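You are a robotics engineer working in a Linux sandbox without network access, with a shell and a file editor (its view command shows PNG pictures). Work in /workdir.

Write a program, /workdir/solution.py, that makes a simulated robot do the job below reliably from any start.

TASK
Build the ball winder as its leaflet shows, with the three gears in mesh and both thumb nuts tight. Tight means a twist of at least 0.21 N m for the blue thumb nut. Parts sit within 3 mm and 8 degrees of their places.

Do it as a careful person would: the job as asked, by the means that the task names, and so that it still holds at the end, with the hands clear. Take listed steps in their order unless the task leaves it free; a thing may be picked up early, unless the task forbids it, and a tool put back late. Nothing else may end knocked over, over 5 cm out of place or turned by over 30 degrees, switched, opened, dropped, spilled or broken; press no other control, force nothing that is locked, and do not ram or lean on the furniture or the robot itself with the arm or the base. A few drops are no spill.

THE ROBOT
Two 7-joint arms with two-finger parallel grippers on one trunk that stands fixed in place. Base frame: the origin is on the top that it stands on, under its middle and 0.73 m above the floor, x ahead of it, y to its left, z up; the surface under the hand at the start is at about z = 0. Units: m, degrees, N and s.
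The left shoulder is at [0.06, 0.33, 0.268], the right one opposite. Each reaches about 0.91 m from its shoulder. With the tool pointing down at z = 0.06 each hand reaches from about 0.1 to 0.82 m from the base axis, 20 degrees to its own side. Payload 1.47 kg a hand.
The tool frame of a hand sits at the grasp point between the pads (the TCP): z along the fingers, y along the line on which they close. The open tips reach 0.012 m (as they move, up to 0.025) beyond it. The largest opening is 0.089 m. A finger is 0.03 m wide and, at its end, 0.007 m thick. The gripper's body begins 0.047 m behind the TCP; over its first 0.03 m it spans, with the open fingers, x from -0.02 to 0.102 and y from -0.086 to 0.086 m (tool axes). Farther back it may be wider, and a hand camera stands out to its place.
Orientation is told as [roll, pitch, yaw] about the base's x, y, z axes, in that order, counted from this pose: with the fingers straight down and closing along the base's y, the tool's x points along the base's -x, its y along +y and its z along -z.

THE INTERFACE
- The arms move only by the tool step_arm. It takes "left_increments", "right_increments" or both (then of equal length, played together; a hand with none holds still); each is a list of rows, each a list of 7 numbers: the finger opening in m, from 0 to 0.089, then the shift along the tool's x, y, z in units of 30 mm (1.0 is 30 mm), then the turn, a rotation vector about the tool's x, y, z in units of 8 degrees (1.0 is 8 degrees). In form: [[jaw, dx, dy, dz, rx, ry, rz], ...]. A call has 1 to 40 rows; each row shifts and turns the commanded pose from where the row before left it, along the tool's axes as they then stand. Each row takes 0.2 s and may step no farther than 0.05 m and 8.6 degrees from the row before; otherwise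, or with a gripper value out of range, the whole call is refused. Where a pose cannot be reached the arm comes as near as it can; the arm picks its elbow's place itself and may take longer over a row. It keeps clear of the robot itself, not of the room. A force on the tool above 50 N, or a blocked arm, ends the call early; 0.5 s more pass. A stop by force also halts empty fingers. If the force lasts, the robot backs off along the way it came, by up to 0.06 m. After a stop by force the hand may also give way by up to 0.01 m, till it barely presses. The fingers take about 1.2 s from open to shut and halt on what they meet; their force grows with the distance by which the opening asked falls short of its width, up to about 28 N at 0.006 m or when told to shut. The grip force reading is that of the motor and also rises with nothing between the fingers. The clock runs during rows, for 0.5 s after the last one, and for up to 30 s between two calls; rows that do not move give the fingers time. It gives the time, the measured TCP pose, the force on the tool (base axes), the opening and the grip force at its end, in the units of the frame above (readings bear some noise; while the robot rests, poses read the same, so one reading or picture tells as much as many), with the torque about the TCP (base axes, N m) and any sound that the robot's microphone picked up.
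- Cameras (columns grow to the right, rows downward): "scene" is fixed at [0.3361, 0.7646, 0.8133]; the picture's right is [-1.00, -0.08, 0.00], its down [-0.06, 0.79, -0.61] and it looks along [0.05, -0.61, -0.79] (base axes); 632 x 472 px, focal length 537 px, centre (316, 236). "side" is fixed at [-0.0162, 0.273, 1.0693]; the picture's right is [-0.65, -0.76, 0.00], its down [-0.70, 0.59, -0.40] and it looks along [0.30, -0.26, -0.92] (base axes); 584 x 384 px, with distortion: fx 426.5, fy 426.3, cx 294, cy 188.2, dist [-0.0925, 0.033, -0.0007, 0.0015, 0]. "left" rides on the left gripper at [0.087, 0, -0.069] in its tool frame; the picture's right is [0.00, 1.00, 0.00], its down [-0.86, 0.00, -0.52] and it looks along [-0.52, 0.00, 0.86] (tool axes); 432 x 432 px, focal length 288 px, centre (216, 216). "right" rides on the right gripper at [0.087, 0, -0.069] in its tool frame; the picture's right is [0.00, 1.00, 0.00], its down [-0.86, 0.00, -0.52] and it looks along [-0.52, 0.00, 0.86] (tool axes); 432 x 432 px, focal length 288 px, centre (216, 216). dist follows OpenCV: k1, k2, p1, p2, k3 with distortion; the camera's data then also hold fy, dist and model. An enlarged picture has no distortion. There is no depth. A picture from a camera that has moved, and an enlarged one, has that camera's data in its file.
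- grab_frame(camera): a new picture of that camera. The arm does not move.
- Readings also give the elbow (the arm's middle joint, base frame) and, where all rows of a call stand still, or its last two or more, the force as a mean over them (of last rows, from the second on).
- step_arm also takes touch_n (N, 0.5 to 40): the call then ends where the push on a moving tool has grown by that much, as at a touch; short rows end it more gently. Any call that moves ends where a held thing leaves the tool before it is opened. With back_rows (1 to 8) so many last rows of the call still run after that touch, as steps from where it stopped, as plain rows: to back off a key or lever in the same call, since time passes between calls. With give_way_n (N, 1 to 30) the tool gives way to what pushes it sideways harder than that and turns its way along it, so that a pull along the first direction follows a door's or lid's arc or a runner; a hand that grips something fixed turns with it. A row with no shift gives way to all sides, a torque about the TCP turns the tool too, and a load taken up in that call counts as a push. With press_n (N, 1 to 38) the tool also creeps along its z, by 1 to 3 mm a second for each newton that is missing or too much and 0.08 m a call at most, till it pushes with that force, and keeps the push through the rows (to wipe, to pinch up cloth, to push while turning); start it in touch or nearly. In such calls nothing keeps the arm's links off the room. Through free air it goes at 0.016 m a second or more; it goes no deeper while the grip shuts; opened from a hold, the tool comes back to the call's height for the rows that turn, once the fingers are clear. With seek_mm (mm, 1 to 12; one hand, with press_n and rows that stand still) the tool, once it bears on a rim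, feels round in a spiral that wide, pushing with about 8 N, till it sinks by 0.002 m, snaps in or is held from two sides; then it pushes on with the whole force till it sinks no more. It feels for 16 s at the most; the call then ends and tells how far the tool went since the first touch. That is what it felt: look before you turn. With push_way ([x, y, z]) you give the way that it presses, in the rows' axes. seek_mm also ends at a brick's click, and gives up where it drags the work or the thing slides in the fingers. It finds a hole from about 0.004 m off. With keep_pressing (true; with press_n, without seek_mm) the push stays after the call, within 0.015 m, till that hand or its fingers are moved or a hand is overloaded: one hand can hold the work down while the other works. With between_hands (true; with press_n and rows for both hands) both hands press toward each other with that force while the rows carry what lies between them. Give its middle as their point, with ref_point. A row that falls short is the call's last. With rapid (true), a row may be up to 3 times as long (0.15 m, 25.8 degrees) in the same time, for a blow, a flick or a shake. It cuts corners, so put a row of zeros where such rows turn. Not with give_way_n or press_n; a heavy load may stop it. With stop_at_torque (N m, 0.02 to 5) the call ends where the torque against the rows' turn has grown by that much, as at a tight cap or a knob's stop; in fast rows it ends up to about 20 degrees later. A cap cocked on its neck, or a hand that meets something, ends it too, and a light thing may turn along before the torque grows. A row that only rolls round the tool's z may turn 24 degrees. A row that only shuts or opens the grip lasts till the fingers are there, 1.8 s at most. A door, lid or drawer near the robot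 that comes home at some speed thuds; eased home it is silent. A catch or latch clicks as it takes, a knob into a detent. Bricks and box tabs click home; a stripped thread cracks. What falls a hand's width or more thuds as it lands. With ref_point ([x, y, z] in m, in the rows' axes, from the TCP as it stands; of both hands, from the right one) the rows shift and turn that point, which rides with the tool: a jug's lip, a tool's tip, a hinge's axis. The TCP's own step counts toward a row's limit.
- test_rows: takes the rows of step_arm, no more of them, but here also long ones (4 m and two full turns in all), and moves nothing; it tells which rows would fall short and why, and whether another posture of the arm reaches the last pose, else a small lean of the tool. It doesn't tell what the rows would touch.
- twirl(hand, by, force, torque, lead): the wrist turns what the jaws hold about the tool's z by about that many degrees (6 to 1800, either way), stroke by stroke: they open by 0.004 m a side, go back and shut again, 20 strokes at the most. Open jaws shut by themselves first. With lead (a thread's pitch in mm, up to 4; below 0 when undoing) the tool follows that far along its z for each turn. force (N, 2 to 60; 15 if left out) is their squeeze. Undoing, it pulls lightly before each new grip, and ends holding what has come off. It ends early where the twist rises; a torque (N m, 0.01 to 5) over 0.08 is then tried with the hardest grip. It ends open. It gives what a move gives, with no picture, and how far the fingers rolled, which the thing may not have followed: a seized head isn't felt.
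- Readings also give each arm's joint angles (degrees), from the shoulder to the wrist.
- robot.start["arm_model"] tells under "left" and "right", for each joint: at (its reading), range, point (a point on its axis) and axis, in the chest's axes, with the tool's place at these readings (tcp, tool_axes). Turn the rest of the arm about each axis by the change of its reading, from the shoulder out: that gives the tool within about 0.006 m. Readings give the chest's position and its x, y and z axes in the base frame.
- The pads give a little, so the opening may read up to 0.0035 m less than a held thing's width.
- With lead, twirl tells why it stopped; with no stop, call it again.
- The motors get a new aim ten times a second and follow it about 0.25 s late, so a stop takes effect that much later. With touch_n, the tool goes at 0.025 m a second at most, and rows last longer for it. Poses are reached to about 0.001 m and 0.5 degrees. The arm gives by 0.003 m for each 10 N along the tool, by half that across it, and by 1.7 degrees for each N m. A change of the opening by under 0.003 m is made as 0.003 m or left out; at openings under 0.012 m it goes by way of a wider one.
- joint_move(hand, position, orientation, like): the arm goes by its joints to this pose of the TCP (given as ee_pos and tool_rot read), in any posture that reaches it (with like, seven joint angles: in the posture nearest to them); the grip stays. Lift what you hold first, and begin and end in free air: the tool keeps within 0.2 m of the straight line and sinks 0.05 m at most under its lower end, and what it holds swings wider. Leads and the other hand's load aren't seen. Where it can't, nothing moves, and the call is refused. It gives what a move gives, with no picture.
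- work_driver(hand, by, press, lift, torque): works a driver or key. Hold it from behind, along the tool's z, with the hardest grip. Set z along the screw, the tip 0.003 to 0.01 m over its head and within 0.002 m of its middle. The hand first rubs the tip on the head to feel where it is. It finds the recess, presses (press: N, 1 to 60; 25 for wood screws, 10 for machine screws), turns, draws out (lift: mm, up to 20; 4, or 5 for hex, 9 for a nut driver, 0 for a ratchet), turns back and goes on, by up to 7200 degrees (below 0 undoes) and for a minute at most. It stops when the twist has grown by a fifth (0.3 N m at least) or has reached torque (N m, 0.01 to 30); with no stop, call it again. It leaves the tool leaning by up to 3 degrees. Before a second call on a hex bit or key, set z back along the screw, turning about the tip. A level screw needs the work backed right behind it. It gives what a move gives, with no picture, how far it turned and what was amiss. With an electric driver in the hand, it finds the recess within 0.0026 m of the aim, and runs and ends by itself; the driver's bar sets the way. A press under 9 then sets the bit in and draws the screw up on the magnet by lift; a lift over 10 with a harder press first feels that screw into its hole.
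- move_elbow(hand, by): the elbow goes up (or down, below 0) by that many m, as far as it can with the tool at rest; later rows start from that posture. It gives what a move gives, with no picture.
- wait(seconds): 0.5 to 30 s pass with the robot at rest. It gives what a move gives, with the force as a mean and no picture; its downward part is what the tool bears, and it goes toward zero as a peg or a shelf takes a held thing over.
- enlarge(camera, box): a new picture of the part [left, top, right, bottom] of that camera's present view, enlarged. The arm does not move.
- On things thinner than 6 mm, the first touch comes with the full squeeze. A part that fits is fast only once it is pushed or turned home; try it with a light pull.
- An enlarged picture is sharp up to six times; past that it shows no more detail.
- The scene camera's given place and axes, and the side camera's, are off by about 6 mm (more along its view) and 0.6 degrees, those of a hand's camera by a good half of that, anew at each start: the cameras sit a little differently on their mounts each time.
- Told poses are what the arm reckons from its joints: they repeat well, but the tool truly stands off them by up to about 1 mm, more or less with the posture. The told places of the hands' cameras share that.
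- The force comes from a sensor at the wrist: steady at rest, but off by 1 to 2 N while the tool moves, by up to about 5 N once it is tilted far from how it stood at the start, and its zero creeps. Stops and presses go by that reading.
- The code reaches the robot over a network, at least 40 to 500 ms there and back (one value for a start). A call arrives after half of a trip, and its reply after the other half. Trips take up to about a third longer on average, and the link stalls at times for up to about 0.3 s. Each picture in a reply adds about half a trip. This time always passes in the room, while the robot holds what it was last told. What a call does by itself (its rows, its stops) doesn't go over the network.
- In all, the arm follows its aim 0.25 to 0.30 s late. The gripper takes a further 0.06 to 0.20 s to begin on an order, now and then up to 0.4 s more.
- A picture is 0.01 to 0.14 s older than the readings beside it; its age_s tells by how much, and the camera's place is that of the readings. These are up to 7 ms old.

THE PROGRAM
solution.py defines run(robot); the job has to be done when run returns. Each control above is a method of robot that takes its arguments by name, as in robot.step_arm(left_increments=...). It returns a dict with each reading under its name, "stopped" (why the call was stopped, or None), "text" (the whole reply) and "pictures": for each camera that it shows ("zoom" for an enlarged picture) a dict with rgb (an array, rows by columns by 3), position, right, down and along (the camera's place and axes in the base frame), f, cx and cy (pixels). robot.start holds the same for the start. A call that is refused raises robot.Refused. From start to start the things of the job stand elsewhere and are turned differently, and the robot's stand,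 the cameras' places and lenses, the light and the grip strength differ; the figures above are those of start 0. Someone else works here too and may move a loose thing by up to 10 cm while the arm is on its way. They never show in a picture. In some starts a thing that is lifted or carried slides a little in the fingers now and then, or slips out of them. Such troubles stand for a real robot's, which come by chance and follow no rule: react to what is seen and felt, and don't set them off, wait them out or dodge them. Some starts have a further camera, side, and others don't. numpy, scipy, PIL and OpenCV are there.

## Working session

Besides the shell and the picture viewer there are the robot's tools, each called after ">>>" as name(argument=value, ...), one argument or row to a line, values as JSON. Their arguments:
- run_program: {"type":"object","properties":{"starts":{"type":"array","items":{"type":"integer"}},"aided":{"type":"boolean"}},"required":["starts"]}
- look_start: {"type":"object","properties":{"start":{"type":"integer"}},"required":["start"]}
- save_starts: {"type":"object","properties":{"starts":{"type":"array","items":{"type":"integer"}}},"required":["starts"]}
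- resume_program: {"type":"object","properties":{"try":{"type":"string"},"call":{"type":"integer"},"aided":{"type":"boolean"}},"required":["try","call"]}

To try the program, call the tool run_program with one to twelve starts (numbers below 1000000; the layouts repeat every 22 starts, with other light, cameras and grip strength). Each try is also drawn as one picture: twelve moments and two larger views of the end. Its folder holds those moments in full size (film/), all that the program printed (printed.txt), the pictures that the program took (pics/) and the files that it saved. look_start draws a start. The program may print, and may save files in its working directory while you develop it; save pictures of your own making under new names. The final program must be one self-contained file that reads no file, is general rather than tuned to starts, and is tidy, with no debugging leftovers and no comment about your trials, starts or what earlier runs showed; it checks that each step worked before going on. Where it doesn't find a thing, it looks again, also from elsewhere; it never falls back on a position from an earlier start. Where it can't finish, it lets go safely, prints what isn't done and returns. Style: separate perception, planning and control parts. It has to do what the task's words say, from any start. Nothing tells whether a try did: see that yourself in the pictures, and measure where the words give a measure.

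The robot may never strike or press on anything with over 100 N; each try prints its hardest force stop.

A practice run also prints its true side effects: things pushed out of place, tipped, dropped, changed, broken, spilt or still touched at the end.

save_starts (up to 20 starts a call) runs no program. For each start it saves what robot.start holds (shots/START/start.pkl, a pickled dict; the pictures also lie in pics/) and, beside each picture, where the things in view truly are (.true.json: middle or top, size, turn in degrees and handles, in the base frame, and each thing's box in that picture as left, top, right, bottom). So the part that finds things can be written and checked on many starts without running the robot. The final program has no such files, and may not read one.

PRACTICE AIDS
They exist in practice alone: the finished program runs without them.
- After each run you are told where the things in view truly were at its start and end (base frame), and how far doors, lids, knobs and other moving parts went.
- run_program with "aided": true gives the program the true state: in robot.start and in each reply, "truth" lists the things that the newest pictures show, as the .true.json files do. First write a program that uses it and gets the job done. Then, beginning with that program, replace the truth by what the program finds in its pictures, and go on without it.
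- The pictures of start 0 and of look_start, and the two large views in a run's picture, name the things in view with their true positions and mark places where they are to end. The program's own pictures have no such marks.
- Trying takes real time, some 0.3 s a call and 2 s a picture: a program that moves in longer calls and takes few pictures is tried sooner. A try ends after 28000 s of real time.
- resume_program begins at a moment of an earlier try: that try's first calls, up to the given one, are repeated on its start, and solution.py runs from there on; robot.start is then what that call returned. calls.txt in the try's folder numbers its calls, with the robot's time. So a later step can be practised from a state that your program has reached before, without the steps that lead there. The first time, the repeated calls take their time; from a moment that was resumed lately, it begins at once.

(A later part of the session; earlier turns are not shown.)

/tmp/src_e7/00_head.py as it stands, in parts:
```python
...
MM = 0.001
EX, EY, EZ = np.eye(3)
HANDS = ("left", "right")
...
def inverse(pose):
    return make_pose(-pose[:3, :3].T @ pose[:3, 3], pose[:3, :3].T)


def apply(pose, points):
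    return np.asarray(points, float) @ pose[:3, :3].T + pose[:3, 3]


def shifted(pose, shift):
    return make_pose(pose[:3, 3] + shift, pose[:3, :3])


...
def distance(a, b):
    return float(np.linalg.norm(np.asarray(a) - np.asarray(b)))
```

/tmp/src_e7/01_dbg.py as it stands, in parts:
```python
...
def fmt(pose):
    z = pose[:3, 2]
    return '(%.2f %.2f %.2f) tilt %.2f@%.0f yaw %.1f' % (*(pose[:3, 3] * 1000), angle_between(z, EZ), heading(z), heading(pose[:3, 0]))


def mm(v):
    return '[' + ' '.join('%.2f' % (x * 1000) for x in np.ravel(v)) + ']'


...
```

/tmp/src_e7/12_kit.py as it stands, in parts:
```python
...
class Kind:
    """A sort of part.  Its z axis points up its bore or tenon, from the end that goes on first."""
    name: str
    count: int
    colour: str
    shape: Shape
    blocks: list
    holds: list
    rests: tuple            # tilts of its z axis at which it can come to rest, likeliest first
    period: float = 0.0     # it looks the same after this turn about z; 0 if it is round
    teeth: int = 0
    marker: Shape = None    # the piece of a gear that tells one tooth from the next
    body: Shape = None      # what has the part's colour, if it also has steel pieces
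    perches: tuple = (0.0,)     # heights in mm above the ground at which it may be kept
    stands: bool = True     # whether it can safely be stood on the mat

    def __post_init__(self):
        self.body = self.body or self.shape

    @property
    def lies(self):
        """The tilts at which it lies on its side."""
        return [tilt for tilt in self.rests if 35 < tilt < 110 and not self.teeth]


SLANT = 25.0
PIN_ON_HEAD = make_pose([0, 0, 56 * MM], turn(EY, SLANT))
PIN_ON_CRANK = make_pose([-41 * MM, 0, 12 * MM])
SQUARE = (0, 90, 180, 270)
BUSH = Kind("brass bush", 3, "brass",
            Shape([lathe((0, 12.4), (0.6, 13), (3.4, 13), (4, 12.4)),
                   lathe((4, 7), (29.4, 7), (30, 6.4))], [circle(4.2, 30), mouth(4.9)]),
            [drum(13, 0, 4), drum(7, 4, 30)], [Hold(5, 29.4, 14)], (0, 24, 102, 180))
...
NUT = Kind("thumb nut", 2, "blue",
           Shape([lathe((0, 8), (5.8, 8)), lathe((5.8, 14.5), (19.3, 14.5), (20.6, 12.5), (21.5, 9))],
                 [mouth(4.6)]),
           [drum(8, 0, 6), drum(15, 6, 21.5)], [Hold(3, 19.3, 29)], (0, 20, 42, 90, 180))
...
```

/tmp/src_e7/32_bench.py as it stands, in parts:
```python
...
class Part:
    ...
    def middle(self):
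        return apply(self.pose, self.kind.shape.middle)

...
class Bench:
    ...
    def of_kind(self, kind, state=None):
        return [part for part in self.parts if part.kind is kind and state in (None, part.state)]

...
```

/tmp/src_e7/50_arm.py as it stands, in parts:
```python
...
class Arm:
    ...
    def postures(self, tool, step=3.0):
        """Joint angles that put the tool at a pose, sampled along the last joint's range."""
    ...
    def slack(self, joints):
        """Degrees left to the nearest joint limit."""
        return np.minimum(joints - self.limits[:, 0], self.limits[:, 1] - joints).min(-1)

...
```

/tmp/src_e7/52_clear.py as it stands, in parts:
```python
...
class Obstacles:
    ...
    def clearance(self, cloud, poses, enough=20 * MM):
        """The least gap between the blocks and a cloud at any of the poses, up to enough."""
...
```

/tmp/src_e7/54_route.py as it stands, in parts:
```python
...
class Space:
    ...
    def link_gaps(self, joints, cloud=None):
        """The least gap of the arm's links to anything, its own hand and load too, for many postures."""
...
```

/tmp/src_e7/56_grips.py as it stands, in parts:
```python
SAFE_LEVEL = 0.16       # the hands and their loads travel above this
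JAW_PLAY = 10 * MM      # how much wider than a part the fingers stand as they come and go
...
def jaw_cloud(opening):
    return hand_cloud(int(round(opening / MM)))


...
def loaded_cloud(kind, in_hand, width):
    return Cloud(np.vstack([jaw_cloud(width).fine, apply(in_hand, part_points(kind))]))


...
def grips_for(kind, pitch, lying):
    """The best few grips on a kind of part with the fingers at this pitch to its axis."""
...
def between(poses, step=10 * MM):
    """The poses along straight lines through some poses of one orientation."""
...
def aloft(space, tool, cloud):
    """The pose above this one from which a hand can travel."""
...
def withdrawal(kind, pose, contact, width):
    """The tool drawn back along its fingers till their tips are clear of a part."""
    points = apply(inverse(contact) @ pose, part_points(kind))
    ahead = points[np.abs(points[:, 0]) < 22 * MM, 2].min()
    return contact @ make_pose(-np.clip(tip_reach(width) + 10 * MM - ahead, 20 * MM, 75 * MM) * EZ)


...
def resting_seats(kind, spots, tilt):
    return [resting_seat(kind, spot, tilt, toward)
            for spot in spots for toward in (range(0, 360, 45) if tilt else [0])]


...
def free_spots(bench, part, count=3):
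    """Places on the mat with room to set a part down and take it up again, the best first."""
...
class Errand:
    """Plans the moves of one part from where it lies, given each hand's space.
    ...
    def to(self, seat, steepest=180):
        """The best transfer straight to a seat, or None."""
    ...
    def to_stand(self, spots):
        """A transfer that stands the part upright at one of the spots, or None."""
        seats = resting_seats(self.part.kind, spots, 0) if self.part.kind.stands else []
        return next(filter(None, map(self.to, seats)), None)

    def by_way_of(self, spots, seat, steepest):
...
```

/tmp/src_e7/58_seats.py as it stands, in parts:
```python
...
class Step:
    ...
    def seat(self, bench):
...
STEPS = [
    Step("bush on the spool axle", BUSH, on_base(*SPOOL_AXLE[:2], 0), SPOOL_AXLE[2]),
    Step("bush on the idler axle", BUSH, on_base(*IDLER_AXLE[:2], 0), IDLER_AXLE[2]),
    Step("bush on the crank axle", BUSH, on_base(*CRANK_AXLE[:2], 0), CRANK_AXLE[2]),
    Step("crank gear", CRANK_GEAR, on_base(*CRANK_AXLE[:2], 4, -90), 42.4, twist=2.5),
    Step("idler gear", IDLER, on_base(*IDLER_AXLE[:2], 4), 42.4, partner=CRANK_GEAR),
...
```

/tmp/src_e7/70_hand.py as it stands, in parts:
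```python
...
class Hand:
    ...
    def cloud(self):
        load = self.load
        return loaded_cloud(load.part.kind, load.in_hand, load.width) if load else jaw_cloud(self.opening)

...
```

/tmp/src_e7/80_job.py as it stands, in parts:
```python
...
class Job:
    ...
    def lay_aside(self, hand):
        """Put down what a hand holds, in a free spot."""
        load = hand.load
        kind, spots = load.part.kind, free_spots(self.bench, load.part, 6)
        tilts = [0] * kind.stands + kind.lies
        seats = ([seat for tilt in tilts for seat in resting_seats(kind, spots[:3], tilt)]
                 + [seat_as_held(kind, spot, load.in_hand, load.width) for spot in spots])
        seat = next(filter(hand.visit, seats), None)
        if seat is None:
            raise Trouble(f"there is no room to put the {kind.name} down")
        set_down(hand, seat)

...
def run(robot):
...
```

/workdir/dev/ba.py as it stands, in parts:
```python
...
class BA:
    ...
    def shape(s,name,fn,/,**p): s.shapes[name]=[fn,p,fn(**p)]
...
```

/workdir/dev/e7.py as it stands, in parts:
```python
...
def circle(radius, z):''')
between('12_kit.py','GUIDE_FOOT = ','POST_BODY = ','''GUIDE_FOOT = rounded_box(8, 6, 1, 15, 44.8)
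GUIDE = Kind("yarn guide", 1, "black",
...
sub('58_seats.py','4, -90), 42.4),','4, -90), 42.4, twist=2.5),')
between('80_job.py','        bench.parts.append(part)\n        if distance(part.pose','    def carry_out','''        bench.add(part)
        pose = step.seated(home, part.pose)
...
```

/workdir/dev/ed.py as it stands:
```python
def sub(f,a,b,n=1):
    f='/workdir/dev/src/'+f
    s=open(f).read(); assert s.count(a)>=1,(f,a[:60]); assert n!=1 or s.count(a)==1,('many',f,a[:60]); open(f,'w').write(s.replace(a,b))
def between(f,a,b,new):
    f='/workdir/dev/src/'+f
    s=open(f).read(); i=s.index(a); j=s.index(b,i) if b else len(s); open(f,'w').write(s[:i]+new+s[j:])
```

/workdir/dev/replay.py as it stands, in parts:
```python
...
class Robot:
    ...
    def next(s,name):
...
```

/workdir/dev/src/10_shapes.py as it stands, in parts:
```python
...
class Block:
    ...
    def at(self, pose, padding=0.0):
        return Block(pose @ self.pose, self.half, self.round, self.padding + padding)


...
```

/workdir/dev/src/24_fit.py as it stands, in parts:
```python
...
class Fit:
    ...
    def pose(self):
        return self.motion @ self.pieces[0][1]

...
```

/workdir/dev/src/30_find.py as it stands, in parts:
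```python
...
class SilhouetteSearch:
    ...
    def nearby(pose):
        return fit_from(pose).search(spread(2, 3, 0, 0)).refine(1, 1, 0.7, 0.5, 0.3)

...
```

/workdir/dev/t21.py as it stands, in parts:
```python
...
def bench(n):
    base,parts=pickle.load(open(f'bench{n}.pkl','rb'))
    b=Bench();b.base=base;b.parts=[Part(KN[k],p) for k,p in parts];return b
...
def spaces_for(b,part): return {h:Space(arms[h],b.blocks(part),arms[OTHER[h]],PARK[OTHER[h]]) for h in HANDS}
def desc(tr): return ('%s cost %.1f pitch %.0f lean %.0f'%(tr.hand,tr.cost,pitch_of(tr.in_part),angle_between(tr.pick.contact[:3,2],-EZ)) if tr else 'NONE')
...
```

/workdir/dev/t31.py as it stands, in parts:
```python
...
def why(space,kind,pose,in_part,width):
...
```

View /workdir/v/a.png

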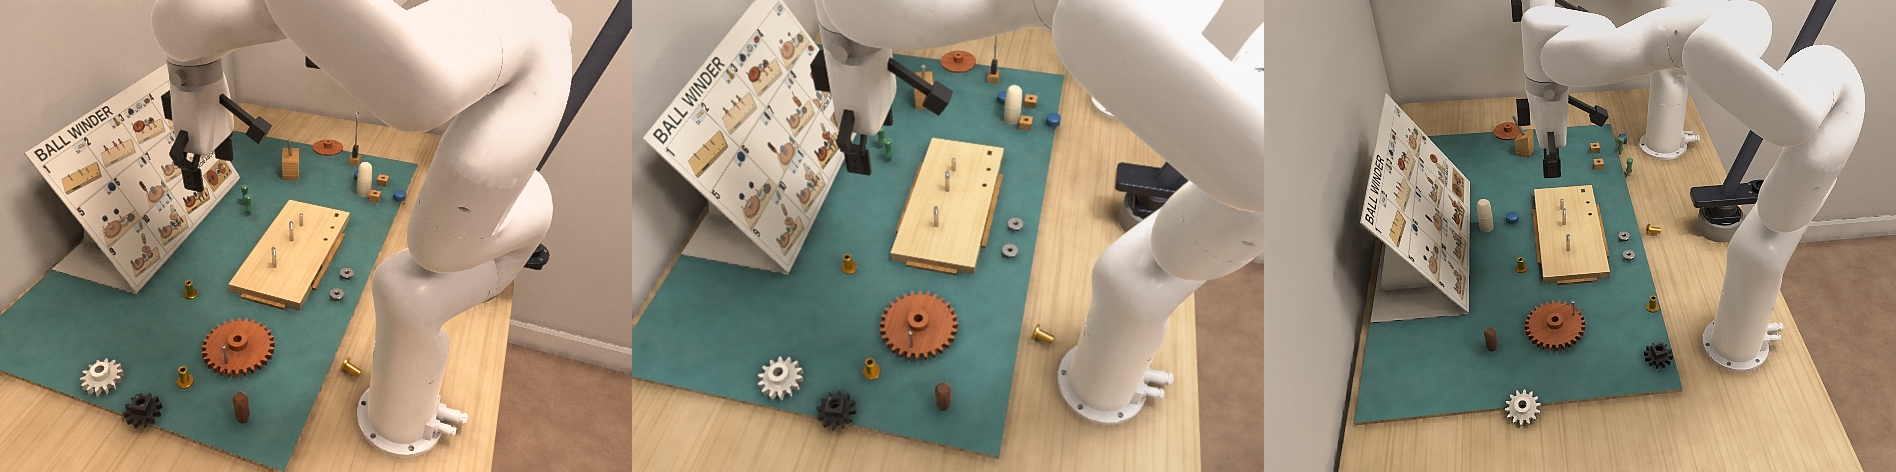

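```bash
cd /workdir/dev; cat > t45.py <<'EOF'
from t31 import *
def probe(n,kind,xy,pitches,h):
    b=bench(n);part=min(b.of_kind(kind),key=lambda p:distance(p.pose[:2,3]*1000,xy))
    for st in STEPS:
        if st.kind is kind: break
        p=[q for q in b.of_kind(st.kind,'loose')][0];p.pose=st.seat(b).poses[0];p.state='fitted'
    space=spaces_for(b,part)[h];pose=part.pose
    for pitch in pitches:
      for g in grips_for(kind,pitch,True):
        for a in g.azimuths:
            w=why(space,kind,pose,g.at(a),g.width)
            if w in('follow','OK'):
                in_part=g.at(a);width=g.width;contact=pose@in_part
                empty,loaded=jaw_cloud(width+JAW_PLAY),loaded_cloud(kind,inverse(in_part),width)
                withdrawn,lifted=withdrawal(kind,pose,contact,width),shifted(contact,30*MM*EZ)
                ew=[contact,withdrawn,aloft(space,withdrawn,empty)];lw=[contact,lifted,aloft(space,lifted,loaded)]
                print(pitch,a,w,fmt(contact),'cost %.1f'%g.cost,mm(ew[2][:3,3]),mm(lw[2][:3,3]))
                J,C=space.postures(contact);print('   ',len(J))
                for joints,c in list(zip(J,C))[:40:8]:
                    out=[]
                    for way in (ew,lw):
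                        path=[joints]
                        for t in between(way,40*MM)[1:]:
                            o=space.arm.postures(t,1.0)
                            if not len(o): out.append('none');break
                            ch=np.linalg.norm(o-path[-1],axis=1);path.append(o[ch.argmin()])
                        path=np.array(path);out.append((np.round(space.link_gaps(path)*1000),np.round(space.arm.slack(path).min()),np.round(np.linalg.norm(np.diff(path,axis=0),axis=1).max())))
                    print('     ',np.round(joints),'%.1f'%c,out)
probe(121,BUSH,(165,271),(-135,-120),'left')
probe(109,NUT,(152,-357),(75,),'right')
EOF
timeout 550 python3 t45.py
```

```text
-135 0 follow (146.45 276.30 31.41) tilt 145.78@169 yaw -13.59 cost 3.9 [167.57 272.05 185.58] [146.45 276.30 309.78]
    137
      [  79.   51.  -70.  153. -132.  -62.  125.] 4.8 [(array([50., 42., 31., 26., 23., 26.]), np.float64(10.0), np.float64(12.0)), (array([50., 38., 28., 25., 28., 29., 25., 23., 33.]), np.float64(2.0), np.float64(314.0))]
      [ -47.   68.   79.  154.  127.  -68. -103.] 4.9 [(array([42., 54., 30., 12.,  3.,  4.]), np.float64(9.0), np.float64(11.0)), (array([ 42.,  43.,  12., -12., -19., -16., -33., -41.,  29.]), np.float64(2.0), np.float64(312.0))]
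      [ 134.  -66. -102.  154.  129.  -66. -105.] 5.0 [(array([68., 68., 68., 68., 68., 65.]), np.float64(10.0), np.float64(11.0)), (array([68., 68., 66., 53., 50., 38., 25., 23., 33.]), np.float64(2.0), np.float64(312.0))]
      [  73.   41.  -63.  151. -140.  -56.  135.] 5.1 [(array([77., 78., 76., 75., 71., 66.]), np.float64(15.0), np.float64(13.0)), (array([77., 77., 66., 53., 50., 38., 25., 23., 33.]), np.float64(2.0), np.float64(314.0))]
      [ 137.  -57. -105.  152.  135.  -60. -113.] 5.2 [(array([67., 67., 67., 67., 67., 66.]), np.float64(13.0), np.float64(11.0)), (array([67., 67., 66., 53., 50., 38., 25., 23., 33.]), np.float64(3.0), np.float64(312.0))]
-135 0 follow (144.54 276.73 31.03) tilt 145.78@169 yaw -13.59 cost 3.9 [166.43 272.33 185.58] [144.54 276.73 309.78]
    137
      [  79.   50.  -70.  153. -132.  -62.  125.] 4.9 [(array([50., 44., 34., 29., 27., 26.]), np.float64(10.0), np.float64(12.0)), (array([50., 38., 28., 25., 28., 30., 23., 21., 32.]), np.float64(2.0), np.float64(315.0))]
      [  76.   44.  -66.  152. -137.  -58.  131.] 5.0 [(array([71., 64., 58., 54., 52., 51.]), np.float64(13.0), np.float64(12.0)), (array([71., 62., 57., 51., 48., 37., 23., 21., 32.]), np.float64(2.0), np.float64(315.0))]
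      [ 134.  -65. -102.  154.  129.  -66. -105.] 5.1 [(array([68., 68., 68., 68., 68., 65.]), np.float64(10.0), np.float64(11.0)), (array([68., 68., 64., 51., 48., 37., 23., 21., 32.]), np.float64(2.0), np.float64(311.0))]
      [ -99.  -53.  109.  154. -131.  -64.  123.] 5.2 [(array([43., 35., 24., 16.,  5., -5.]), np.float64(9.0), np.float64(12.0)), (array([ 43.,  27.,  14.,  -6., -17., -22., -40., -29., -22.]), np.float64(2.0), np.float64(315.0))]
      [-103.  -46.  113.  152. -135.  -59.  129.] 5.3 [(array([62., 57., 38., 18.,  6., -2.]), np.float64(12.0), np.float64(12.0)), (array([ 62.,  52.,  20.,  -6., -18., -19., -39., -29., -22.]), np.float64(2.0), np.float64(315.0))]
-135 0 follow (144.28 276.82 32.42) tilt 145.78@169 yaw -13.59 cost 4.5 [165.63 272.52 185.58] [144.28 276.82 309.78]
    137
      [  80.   50.  -70.  153. -133.  -62.  125.] 4.9 [(array([49., 43., 33., 29., 27., 26.]), np.float64(10.0), np.float64(12.0)), (array([49., 37., 28., 25., 28., 30., 23., 21., 31.]), np.float64(2.0), np.float64(315.0))]
      [ -46.   65.   79.  154.  129.  -66. -105.] 5.0 [(array([43., 51., 28., 10.,  1.,  3.]), np.float64(10.0), np.float64(11.0)), (array([ 43.,  41.,  10., -14., -22., -16., -36., -43.,  28.]), np.float64(2.0), np.float64(312.0))]
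      [ 133.  -68. -101.  154.  128.  -68. -103.] 5.2 [(array([68., 68., 68., 68., 68., 64.]), np.float64(9.0), np.float64(11.0)), (array([68., 68., 63., 51., 48., 36., 23., 21., 31.]), np.float64(2.0), np.float64(312.0))]
      [ 136.  -58. -104.  153.  134.  -61. -111.] 5.3 [(array([67., 67., 67., 67., 67., 64.]), np.float64(13.0), np.float64(11.0)), (array([67., 67., 63., 51., 48., 36., 23., 21., 31.]), np.float64(2.0), np.float64(312.0))]
      [-103.  -46.  112.  153. -136.  -59.  129.] 5.3 [(array([62., 57., 37., 17.,  5., -3.]), np.float64(12.0), np.float64(12.0)), (array([ 62.,  51.,  19.,  -7., -18., -20., -40., -29., -22.]), np.float64(2.0), np.float64(315.0))]
-135 0 follow (146.20 276.38 32.80) tilt 145.78@169 yaw -13.59 cost 4.5 [166.77 272.25 185.58] [146.20 276.38 309.78]
    137
      [  80.   51.  -71.  153. -133.  -62.  125.] 4.8 [(array([49., 41., 31., 26., 23., 23.]), np.float64(10.0), np.float64(11.0)), (array([49., 37., 28., 25., 28., 29., 25., 23., 33.]), np.float64(2.0), np.float64(315.0))]
      [  76.   45.  -66.  152. -137.  -58.  131.] 5.0 [(array([70., 64., 58., 54., 52., 51.]), np.float64(13.0), np.float64(12.0)), (array([70., 61., 57., 53., 50., 38., 25., 23., 33.]), np.float64(2.0), np.float64(315.0))]
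      [ 134.  -66. -101.  154.  129.  -66. -105.] 5.1 [(array([68., 68., 68., 68., 68., 65.]), np.float64(10.0), np.float64(11.0)), (array([68., 68., 65., 53., 50., 38., 25., 23., 33.]), np.float64(2.0), np.float64(312.0))]
      [-100.  -51.  109.  153. -133.  -62.  125.] 5.1 [(array([49., 41., 31., 18.,  6., -4.]), np.float64(10.0), np.float64(11.0)), (array([ 49.,  37.,  20.,  -5., -15., -19., -39., -28., -21.]), np.float64(2.0), np.float64(315.0))]
      [-49.  77.  82. 155. 123. -75. -97.] 5.2 [(array([36., 51., 29., 12.,  3.,  1.]), np.float64(6.0), np.float64(10.0)), (array([ 36.,  39.,  11., -12., -19., -22., -30., -41.,  29.]), np.float64(2.0), np.float64(312.0))]
-120 0 follow (144.16 276.79 29.75) tilt 160.77@170 yaw -13.25 cost 3.2 [155.88 274.74 186.57] [144.16 276.79 308.97]
    16
      [ 141.  -16. -113.  159.  165.  -34. -149.] 12.6 [(array([60., 69., 50., 37., 32., 35.]), np.float64(4.0), np.float64(33.0)), (array([60., 60., 41., 25., 21., 30., 21., 19., 30.]), np.float64(2.0), np.float64(37.0))]
      [-122.  -10.  139.  159. -165.  -34.  169.] 13.7 [(array([ 53.,  15.,   1., -22., -34., -24.]), np.float64(4.0), np.float64(58.0)), (array([ 53.,   4.,  -4., -32., -42., -21., -28., -31.,   4.]), np.float64(2.0), np.float64(68.0))]
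-120 0 follow (142.24 277.23 29.38) tilt 160.77@170 yaw -13.25 cost 3.3 [154.29 275.12 186.57] [142.24 277.23 308.97]
    4
      [ -32.   13.   58.  159.  171.  -33. -157.] 14.7 [(array([ 30.,  10.,   6., -10., -16., -18.]), np.float64(2.0), np.float64(44.0)), (array([ 30.,   1.,  -3., -16., -20., -28., -32., -36., -20.]), np.float64(2.0), np.float64(48.0))]
-120 0 follow (143.79 276.92 31.76) tilt 160.77@170 yaw -13.25 cost 3.6 [154.94 274.96 186.57] [143.79 276.92 312.50]
    12
      [ 141.  -15. -113.  159.  166.  -34. -151.] 13.1 [(array([59., 68., 49., 36., 31., 34.]), np.float64(2.0), np.float64(36.0)), (array([59., 59., 39., 24., 21., 31., 20., 19., 31.]), np.float64(2.0), np.float64(39.0))]
      [ 147.  -13. -120.  159.  170.  -34. -157.] 14.6 [(array([59., 68., 49., 36., 31., 34.]), np.float64(2.0), np.float64(40.0)), (array([59., 59., 39., 24., 21., 31., 20., 19., 31.]), np.float64(2.0), np.float64(48.0))]
75 195 follow (162.22 -361.84 34.13) tilt 160.20@135 yaw 6.47 cost 2.9 [169.65 -369.23 178.09] [162.22 -361.84 190.48]
    39
      [  27.   16.  -66.  159. -154.  -38.  111.] 9.7 [(array([63., 75., 59., 45., 44.]), np.float64(10.0), np.float64(55.0)), (array([63., 67., 53., 39., 33., 36.]), np.float64(4.0), np.float64(73.0))]
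      [  13.   11.  -49.  158. -161.  -36.  121.] 10.6 [(array([56., 76., 49., 35., 25.]), np.float64(2.0), np.float64(89.0)), (array([56., 67., 50., 39., 26., 20.]), np.float64(2.0), np.float64(85.0))]
      [  88.  -17. -112.  158.  165.  -36.  167.] 12.3 [(array([49., 63., 53., 46., 44.]), np.float64(2.0), np.float64(42.0)), (array([49., 61., 53., 39., 33., 36.]), np.float64(3.0), np.float64(33.0))]
      [-89.  16.  64. 157. 168. -35. 163.] 13.0 [(array([ 32.,  20.,   6., -15., -13.]), np.float64(2.0), np.float64(42.0)), (array([ 32.,   8.,   4., -15., -22., -11.]), np.float64(2.0), np.float64(37.0))]
      [ 167.   -8.  160.  157. -168.  -35.  131.] 13.6 [(array([52., 76., 32., 33., 31.]), np.float64(2.0), np.float64(258.0)), (array([52., 67., 50., 39., 26., 20.]), np.float64(2.0), np.float64(254.0))]
75 195 OK (164.22 -361.75 34.19) tilt 160.20@135 yaw 6.47 cost 2.9 [171.52 -369.02 178.09] [164.22 -361.75 190.48]
    41
      [  29.   17.  -68.  159. -152.  -39.  109.] 9.4 [(array([64., 74., 60., 47., 45.]), np.float64(14.0), np.float64(45.0)), (array([64., 69., 54., 40., 34., 37.]), np.float64(17.0), np.float64(34.0))]
      [  17.   12.  -53.  158. -159.  -37.  119.] 10.1 [(array([56., 76., 60., 47., 45.]), np.float64(6.0), np.float64(77.0)), (array([56., 69., 49., 40., 27., 21.]), np.float64(2.0), np.float64(82.0))]
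      [  -6.    9.  -27.  157. -167.  -35.  129.] 11.8 [(array([52., 77., 47., 35., 22.]), np.float64(2.0), np.float64(68.0)), (array([52., 69., 49., 40., 27., 21.]), np.float64(2.0), np.float64(57.0))]
      [-92.  18.  70. 157. 164. -36. 169.] 12.5 [(array([ 30.,  21.,   7., -14., -11.]), np.float64(4.0), np.float64(38.0)), (array([ 30.,  10.,   5., -14., -21., -10.]), np.float64(3.0), np.float64(31.0))]
      [ -26.    8.   -6.  157. -171.  -35.  135.] 13.3 [(array([51., 77., 47., 35., 22.]), np.float64(2.0), np.float64(40.0)), (array([51., 69., 49., 40., 27., 21.]), np.float64(2.0), np.float64(20.0))]
75 195 OK (164.18 -362.22 35.96) tilt 160.20@135 yaw 6.47 cost 3.0 [171.06 -369.07 178.09] [164.18 -362.22 190.48]
    43
      [  32.   18.  -72.  159. -151.  -40.  107.] 9.3 [(array([68., 73., 60., 47., 45.]), np.float64(18.0), np.float64(36.0)), (array([68., 69., 54., 40., 34., 37.]), np.float64(18.0), np.float64(32.0))]
      [-151.  -16.  113.  159. -154.  -39.  111.] 10.1 [(array([ 36.,  27.,   1., -11., -22.]), np.float64(11.0), np.float64(51.0)), (array([ 36.,  21.,  -4., -17., -22., -32.]), np.float64(4.0), np.float64(66.0))]
      [   6.   10.  -41.  157. -164.  -36.  125.] 11.1 [(array([55., 77., 48., 35., 22.]), np.float64(2.0), np.float64(80.0)), (array([55., 69., 50., 40., 27., 21.]), np.float64(2.0), np.float64(71.0))]
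      [  86.  -18. -109.  157.  164.  -36.  169.] 12.4 [(array([47., 56., 50., 47., 45.]), np.float64(4.0), np.float64(37.0)), (array([47., 57., 54., 40., 35., 37.]), np.float64(3.0), np.float64(31.0))]
      [-95.  19.  73. 157. 162. -36. 171.] 12.9 [(array([ 28.,  20.,   6., -14., -12.]), np.float64(4.0), np.float64(34.0)), (array([ 28.,   9.,   4., -15., -21., -10.]), np.float64(3.0), np.float64(29.0))]
75 195 follow (162.18 -362.31 35.90) tilt 160.20@135 yaw 6.47 cost 3.0 [169.19 -369.28 178.09] [162.18 -362.31 190.48]
    39
      [  29.   16.  -67.  159. -154.  -38.  111.] 9.7 [(array([65., 75., 59., 45., 43.]), np.float64(10.0), np.float64(52.0)), (array([65., 67., 53., 39., 33., 36.]), np.float64(3.0), np.float64(71.0))]
      [  15.   11.  -51.  158. -161.  -37.  121.] 10.7 [(array([57., 76., 59., 45., 43.]), np.float64(5.0), np.float64(81.0)), (array([57., 67., 43., 33., 20., 15.]), np.float64(2.0), np.float64(85.0))]
      [  87.  -17. -110.  158.  165.  -36.  167.] 12.3 [(array([49., 61., 53., 45., 43.]), np.float64(4.0), np.float64(40.0)), (array([49., 60., 53., 39., 33., 36.]), np.float64(3.0), np.float64(33.0))]
      [-95.  18.  72. 158. 164. -36. 169.] 12.9 [(array([ 27.,  19.,   5., -16., -13.]), np.float64(4.0), np.float64(36.0)), (array([ 27.,   7.,   3., -16., -22., -11.]), np.float64(3.0), np.float64(31.0))]
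      [ 168.   -8.  158.  157. -169.  -35.  131.] 13.6 [(array([54., 75., 32., 33., 31.]), np.float64(2.0), np.float64(258.0)), (array([54., 67., 43., 33., 20., 15.]), np.float64(2.0), np.float64(256.0))]
75 195 follow (162.16 -362.63 37.08) tilt 160.20@135 yaw 6.47 cost 3.3 [168.88 -369.32 178.09] [162.16 -362.63 190.48]
    40
      [  30.   16.  -68.  159. -154.  -39.  111.] 9.7 [(array([66., 75., 58., 45., 43.]), np.float64(11.0), np.float64(50.0)), (array([66., 67., 52., 39., 33., 36.]), np.float64(2.0), np.float64(77.0))]
      [  16.   11.  -52.  158. -161.  -37.  121.] 10.7 [(array([59., 76., 58., 45., 43.]), np.float64(5.0), np.float64(81.0)), (array([59., 67., 52., 39., 33., 36.]), np.float64(2.0), np.float64(77.0))]
      [  86.  -17. -109.  158.  165.  -36.  167.] 12.3 [(array([49., 61., 52., 45., 43.]), np.float64(4.0), np.float64(39.0)), (array([49., 58., 52., 39., 33., 36.]), np.float64(3.0), np.float64(33.0))]
      [-95.  18.  72. 158. 164. -36. 169.] 12.9 [(array([ 26.,  18.,   5., -16., -13.]), np.float64(4.0), np.float64(35.0)), (array([ 26.,   7.,   3., -16., -22., -11.]), np.float64(3.0), np.float64(31.0))]
      [-173.   -9.  137.  158. -164.  -36.  125.] 13.7 [(array([ 57.,  55.,  -0., -13., -24.]), np.float64(2.0), np.float64(99.0)), (array([ 57.,  24.,  -6., -18., -24., -34.]), np.float64(2.0), np.float64(77.0))]
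75 195 follow (160.16 -362.72 37.02) tilt 160.20@135 yaw 6.47 cost 3.3 [167.01 -369.53 178.09] [160.16 -362.72 295.48]
    37
      [  28.   14.  -66.  159. -156.  -38.  113.] 10.0 [(array([65., 75., 57., 44., 42.]), np.float64(8.0), np.float64(59.0)), (array([65., 66., 47., 34., 33., 28., 23., 31.]), np.float64(2.0), np.float64(41.0))]
      [  12.   10.  -48.  158. -163.  -36.  123.] 11.2 [(array([58., 75., 57., 44., 42.]), np.float64(4.0), np.float64(86.0)), (array([58., 66., 47., 34., 33., 28., 23., 31.]), np.float64(2.0), np.float64(58.0))]
      [-168.  -10.  132.  158. -163.  -36.  123.] 12.6 [(array([ 49.,  43.,  -2., -14., -26.]), np.float64(4.0), np.float64(86.0)), (array([ 49.,   8., -10., -21., -34., -33., -47., -24.]), np.float64(2.0), np.float64(58.0))]
      [-92.  15.  67. 158. 168. -36. 163.] 13.3 [(array([ 27.,  17.,   4., -17., -15.]), np.float64(3.0), np.float64(41.0)), (array([ 27.,   5.,  -2., -22., -17., -64., -55., -21.]), np.float64(2.0), np.float64(304.0))]
      [  91.  -14. -117.  157.  171.  -35.  159.] 14.0 [(array([58., 63., 53., 44., 42.]), np.float64(3.0), np.float64(41.0)), (array([ 58.,  66.,  47.,  34.,  33., -64., -55., -21.]), np.float64(2.0), np.float64(304.0))]
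```

```bash
cd /workdir/dev; cat > e11.py <<'EOF'
from ed import *
between('56_grips.py','def aloft(','@dataclass\nclass Visit','''def aloft(space, tool, cloud):
    """The pose above this one from which a hand can travel; it shuns tall things nearby."""
    tool = shifted(tool, max(0, SAFE_LEVEL - apply(tool, cloud.coarse)[:, 2].min()) * EZ)
    for _ in range(8):
        if space.obstacles.clearance(cloud, tool) >= 18 * MM:
            break
        steps = [shifted(tool, way * MM) for way in (15 * EZ, 8 * EX, -8 * EX, 8 * EY, -8 * EY)]
        tool = max(steps, key=lambda pose: space.obstacles.clearance(cloud, pose, 18 * MM))
    return tool


''')
EOF
python3 e11.py; cat > t46.py <<'EOF'
from t31 import *
b=bench(109);kind=NUT;part=min(b.of_kind(kind),key=lambda p:distance(p.pose[:2,3]*1000,(152,-357)))
steps=[st for st in STEPS if st.kind is kind]
for st in STEPS:
    if st is steps[-1]: break
    p=[q for q in b.of_kind(st.kind,'loose') if q is not part][0];p.pose=st.seat(b).poses[0];p.state='fitted'
sp=spaces_for(b,part);spots=free_spots(b,part);print(spots)
e=Errand(sp,part)
for rest in resting_seats(kind,spots[:1],90):
    tr=e.to(rest);print(fmt(rest.poses[0]),desc(tr),flush=True)
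    on=Errand(sp,Part(kind,rest.poses[0]))
    print('    ',desc(on.to_stand(spots)),{p:dict(Counter(w for h in HANDS for g in grips_for(kind,p,True) for a in g.azimuths for w in [why(sp[h],kind,rest.poses[0],g.at(a),g.width)] if w)) for p in (-60,60)},flush=True)
for p in (-60,60,45,-45):
  for g in grips_for(kind,p,True): print(p,fmt(g.tool),'%.1f'%g.cost,'low %.1f'%(apply(g.tool,jaw_cloud(g.width).fine)[:,2].min()*1000))
EOF
(timeout 550 python3 t35.py 3 > o1.txt 2>&1 &); timeout 550 python3 t46.py; cat o1.txt
```

```text
[array([ 0.34, -0.29,  0.01]), array([ 0.42, -0.23,  0.01]), array([0.37, 0.21, 0.01])]
(333.68 -290.24 23.80) tilt 90.00@0 yaw 0.00 right cost 13.4 pitch 75 lean 20
     NONE {-60: {'hit33': 26, 'hit0': 106, 'hit32': 12}, 60: {'hit0': 104, 'hit33': 24, 'hit32': 16}}
(336.83 -297.84 23.80) tilt 90.00@45 yaw 45.00 right cost 14.0 pitch 75 lean 20
     NONE {-60: {'hit33': 20, 'hit32': 34, 'hit0': 90}, 60: {'hit0': 92, 'hit33': 16, 'hit32': 36}}
(344.43 -300.99 23.80) tilt 90.00@90 yaw 90.00 right cost 13.3 pitch 75 lean 20
     NONE {-60: {'hit0': 144}, 60: {'hit0': 144}}
(352.03 -297.84 23.80) tilt 90.00@135 yaw 135.00 right cost 15.0 pitch 75 lean 20
     NONE {-60: {'hit0': 144}, 60: {'hit0': 144}}
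(355.18 -290.24 23.80) tilt 90.00@180 yaw 180.00 right cost 16.3 pitch 75 lean 20
     NONE {-60: {'hit0': 144}, 60: {'hit0': 144}}
(352.03 -282.63 23.80) tilt 90.00@-135 yaw -135.00 right cost 16.6 pitch 75 lean 20
     NONE {-60: {'hit0': 144}, 60: {'hit0': 144}}
(344.43 -279.49 23.80) tilt 90.00@-90 yaw -90.00 NONE
     NONE {-60: {'hit33': 16, 'hit0': 80, 'hit32': 48}, 60: {'hit0': 80, 'hit32': 48, 'hit33': 16}}
(336.83 -282.63 23.80) tilt 90.00@-45 yaw -45.00 right cost 14.3 pitch 75 lean 20
     NONE {-60: {'hit33': 28, 'hit0': 116}, 60: {'hit0': 116, 'hit33': 28}}
-60 (-14.59 0.00 30.78) tilt 120.00@0 yaw 180.00 2.1 low -22.0
-60 (-14.59 0.00 34.78) tilt 120.00@0 yaw 180.00 2.7 low -18.0
-60 (-10.95 0.00 30.78) tilt 120.00@0 yaw 180.00 2.6 low -22.0
-60 (-10.95 0.00 34.78) tilt 120.00@0 yaw 180.00 3.2 low -18.0
-60 (-11.68 0.00 30.78) tilt 120.00@0 yaw 180.00 2.6 low -22.0
-60 (-11.68 0.00 34.78) tilt 120.00@0 yaw 180.00 3.3 low -18.0
-60 (-12.23 0.00 30.78) tilt 120.00@0 yaw 180.00 2.8 low -22.0
-60 (-12.23 0.00 34.78) tilt 120.00@0 yaw 180.00 3.4 low -18.0
60 (14.59 0.00 30.78) tilt 120.00@180 yaw 180.00 2.1 low 4.6
60 (14.59 0.00 34.78) tilt 120.00@180 yaw 180.00 2.7 low 8.6
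60 (10.95 0.00 30.78) tilt 120.00@180 yaw 180.00 2.6 low 4.6
60 (10.95 0.00 34.78) tilt 120.00@180 yaw 180.00 3.2 low 8.6
60 (11.68 0.00 30.78) tilt 120.00@180 yaw 180.00 2.6 low 4.6
60 (11.68 0.00 34.78) tilt 120.00@180 yaw 180.00 3.3 low 8.6
60 (12.23 0.00 30.78) tilt 120.00@180 yaw 180.00 2.8 low 4.6
60 (12.23 0.00 34.78) tilt 120.00@180 yaw 180.00 3.4 low 8.6
45 (11.91 0.00 33.38) tilt 135.00@180 yaw 180.00 1.9 low 4.6
45 (6.25 0.00 33.38) tilt 135.00@180 yaw 180.00 1.8 low 4.6
45 (6.25 0.00 37.38) tilt 135.00@180 yaw 180.00 2.4 low 8.6
45 (6.25 0.00 33.38) tilt 135.00@180 yaw 180.00 1.9 low 4.6
45 (6.25 0.00 37.38) tilt 135.00@180 yaw 180.00 2.5 low 8.6
45 (6.25 0.00 33.38) tilt 135.00@180 yaw 180.00 2.1 low 4.6
45 (6.25 0.00 37.38) tilt 135.00@180 yaw 180.00 2.7 low 8.6
-45 (-11.91 0.00 33.38) tilt 135.00@0 yaw 180.00 1.9 low 4.6
-45 (-6.25 0.00 33.38) tilt 135.00@0 yaw 180.00 1.8 low 4.6
-45 (-6.25 0.00 37.38) tilt 135.00@0 yaw 180.00 2.4 low 8.6
-45 (-6.25 0.00 33.38) tilt 135.00@0 yaw 180.00 1.9 low 4.6
-45 (-6.25 0.00 37.38) tilt 135.00@0 yaw 180.00 2.5 low 8.6
-45 (-6.25 0.00 33.38) tilt 135.00@0 yaw 180.00 2.1 low 4.6
-45 (-6.25 0.00 37.38) tilt 135.00@0 yaw 180.00 2.7 low 8.6
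== 121 brass bush (164.84 271.74 12.06) tilt 100.79@167 yaw -18.28
    5.0 (146.45 276.30 31.62) tilt 145.78@169 yaw -13.59 [57. 37. 14. 78. 27. 75. 72.]
   staged right cost 7.5 pitch 135 lean 34 (454.97 250.00 22.72) tilt 102.00@45 yaw -135.00 9s
   direct left cost 5.8 pitch 60 lean 42 5.0 3s
```

```bash
cd /workdir/dev; cat > e12.py <<'EOF'
from ed import *
sub('56_grips.py','''        """A transfer that stands the part upright at one of the spots, or None."""
        seats = resting_seats(self.part.kind, spots, 0) if self.part.kind.stands else []
        return next(filter(None, map(self.to, seats)), None)
''','''        """A transfer that leaves the part standing at one of the spots, or None."""
        kind = self.part.kind
        seats = [seat for tilt in kind.leans for seat in resting_seats(kind, spots, tilt)]
        return next(filter(None, map(self.to, seats)), None)
''')
sub('12_kit.py','''    @property
    def lies(self):''','''    @property
    def leans(self):
        """Tilts at which it may be let go on the mat, to end up standing."""
        foot = self.shape.corners[self.shape.corners[:, 2] < MM, 0].max()
        tipping = np.degrees(np.arctan2(foot, self.shape.middle[2]))
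        return [0, min(0.5 * tipping, 18)] * self.stands

    @property
    def lies(self):''')
sub('80_job.py','tilts = [0] * kind.stands + kind.lies','tilts = kind.leans + kind.lies')
EOF
python3 e12.py; (timeout 570 python3 t35.py 6 4 7 > o1.txt 2>&1 &); timeout 570 python3 t35.py 5 8 9 10; sleep 5; cat o1.txt
```

```text
(no output)
```

```bash
cd /workdir/dev; cat > t46.py <<'EOF'
from t31 import *
import cProfile,pstats
b=bench(109);kind=NUT;part=min(b.of_kind(kind),key=lambda p:distance(p.pose[:2,3]*1000,(152,-357)))
steps=[st for st in STEPS if st.kind is kind]
for st in STEPS:
    if st is steps[-1]: break
    p=[q for q in b.of_kind(st.kind,'loose') if q is not part][0];p.pose=st.seat(b).poses[0];p.state='fitted'
sp=spaces_for(b,part);spots=free_spots(b,part);print(spots,kind.leans)
e=Errand(sp,part)
def f():
  for rest in resting_seats(kind,spots[:1],kind.leans[1]):
    t=time.time();tr=e.to(rest);print(fmt(rest.poses[0]),desc(tr),time.time()-t,flush=True)
    if time.time()-t>20: break
cProfile.run('f()','/tmp/prof');pstats.Stats('/tmp/prof').sort_stats('cumtime').print_stats(12)
g=[g for g in grips_for(kind,75,True)];print([(fmt(x.tool)) for x in g])
rest=resting_seats(kind,spots[:1],kind.leans[1])[0]
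for x in g: print(dict(Counter(w for a in x.azimuths for w in [why(sp['right'],kind,rest.poses[0],x.at(a),x.width)] if w)),dict(Counter(w for a in x.azimuths for w in [why(sp['right'],kind,part.pose,x.at(a),x.width)] if w)))
EOF
timeout 400 python3 -u t46.py | cut -c1-200
```

```text
[array([ 0.34, -0.29,  0.01]), array([ 0.42, -0.23,  0.01]), array([0.37, 0.21, 0.01])] [0, 18]
(341.11 -290.24 11.77) tilt 18.00@0 yaw 0.00 NONE 3.383089542388916
(342.08 -292.58 11.77) tilt 18.00@45 yaw 45.00 NONE 0.4087798595428467
(344.43 -293.56 11.77) tilt 18.00@90 yaw 90.00 NONE 0.36397600173950195
(346.78 -292.58 11.77) tilt 18.00@135 yaw 135.00 NONE 0.36501026153564453
(347.75 -290.24 11.77) tilt 18.00@180 yaw 180.00 NONE 0.3929297924041748
(346.78 -287.89 11.77) tilt 18.00@-135 yaw -135.00 NONE 0.4287681579589844
(344.43 -286.91 11.77) tilt 18.00@-90 yaw -90.00 NONE 0.4283945560455322
(342.08 -287.89 11.77) tilt 18.00@-45 yaw -45.00 NONE 0.42925000190734863
Sun Dec 27 14:06:59 2026    /tmp/prof

         1672308 function calls (1671662 primitive calls) in 6.230 seconds

   Ordered by: cumulative time
   List reduced from 196 to 12 due to restriction <12>

   ncalls  tottime  percall  cumtime  percall filename:lineno(function)
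        1    0.000    0.000    6.230    6.230 {built-in method builtins.exec}
        1    0.000    0.000    6.229    6.229 <string>:1(<module>)
        1    0.001    0.001    6.229    6.229 /workdir/dev/t46.py:10(f)
        8    0.057    0.007    6.198    0.775 /workdir/dev/src/56_grips.py:293(to)
    28464    0.053    0.000    3.792    0.000 /workdir/dev/src/56_grips.py:166(estimate)
    28464    0.195    0.000    3.700    0.000 /workdir/dev/src/56_grips.py:162(ranked)
    29568    0.103    0.000    3.253    0.000 /workdir/dev/src/56_grips.py:142(_cost)
     1867    0.142    0.000    2.692    0.001 /workdir/dev/src/52_clear.py:100(clearance)
     3871    0.030    0.000    2.480    0.001 /workdir/dev/src/56_grips.py:148(_rate)
     2526    0.013    0.000    2.150    0.001 /workdir/dev/src/56_grips.py:151(<genexpr>)
     2494    0.004    0.000    2.150    0.001 {built-in method builtins.any}
     5625    1.768    0.000    2.002    0.000 /workdir/dev/src/52_clear.py:88(distances)


['(16.27 0.00 10.38) tilt 105.00@180 yaw 180.00', '(16.27 0.00 14.38) tilt 105.00@180 yaw 180.00', '(16.27 0.00 18.38) tilt 105.00@180 yaw 180.00', '(14.91 0.00 10.38) tilt 105.00@180 yaw 180.00', '(1
{'hit0': 7} {'hit1': 5, 'hit39': 4}
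{'hit0': 7} {'hit1': 5, 'hit39': 4}
{'hit0': 7} {'hit1': 5, 'hit39': 4}
{'hit0': 7} {'hit1': 5, 'hit39': 4}
{'hit0': 7} {'hit1': 6, 'hit39': 3}
{'hit0': 7} {'hit1': 5, 'hit39': 4}
{'hit0': 7} {'hit1': 5, 'hit39': 4}
{'hit0': 7} {'hit1': 5, 'hit39': 4}
{'hit0': 7} {'hit1': 5, 'hit39': 4}
{'hit0': 7} {'hit1': 4, 'hit39': 4, 'follow': 1}
{'hit0': 7} {'hit1': 4, 'hit39': 4, 'OK': 1}
{'hit0': 7} {'hit1': 4, 'hit39': 4, 'OK': 1}
{'hit0': 7} {'hit1': 4, 'hit39': 4, 'follow': 1}
{'hit0': 7} {'hit1': 4, 'hit39': 3, 'posture': 1, 'follow': 1}
{'hit0': 7} {'hit1': 4, 'hit39': 3, 'posture': 1, 'OK': 1}
```

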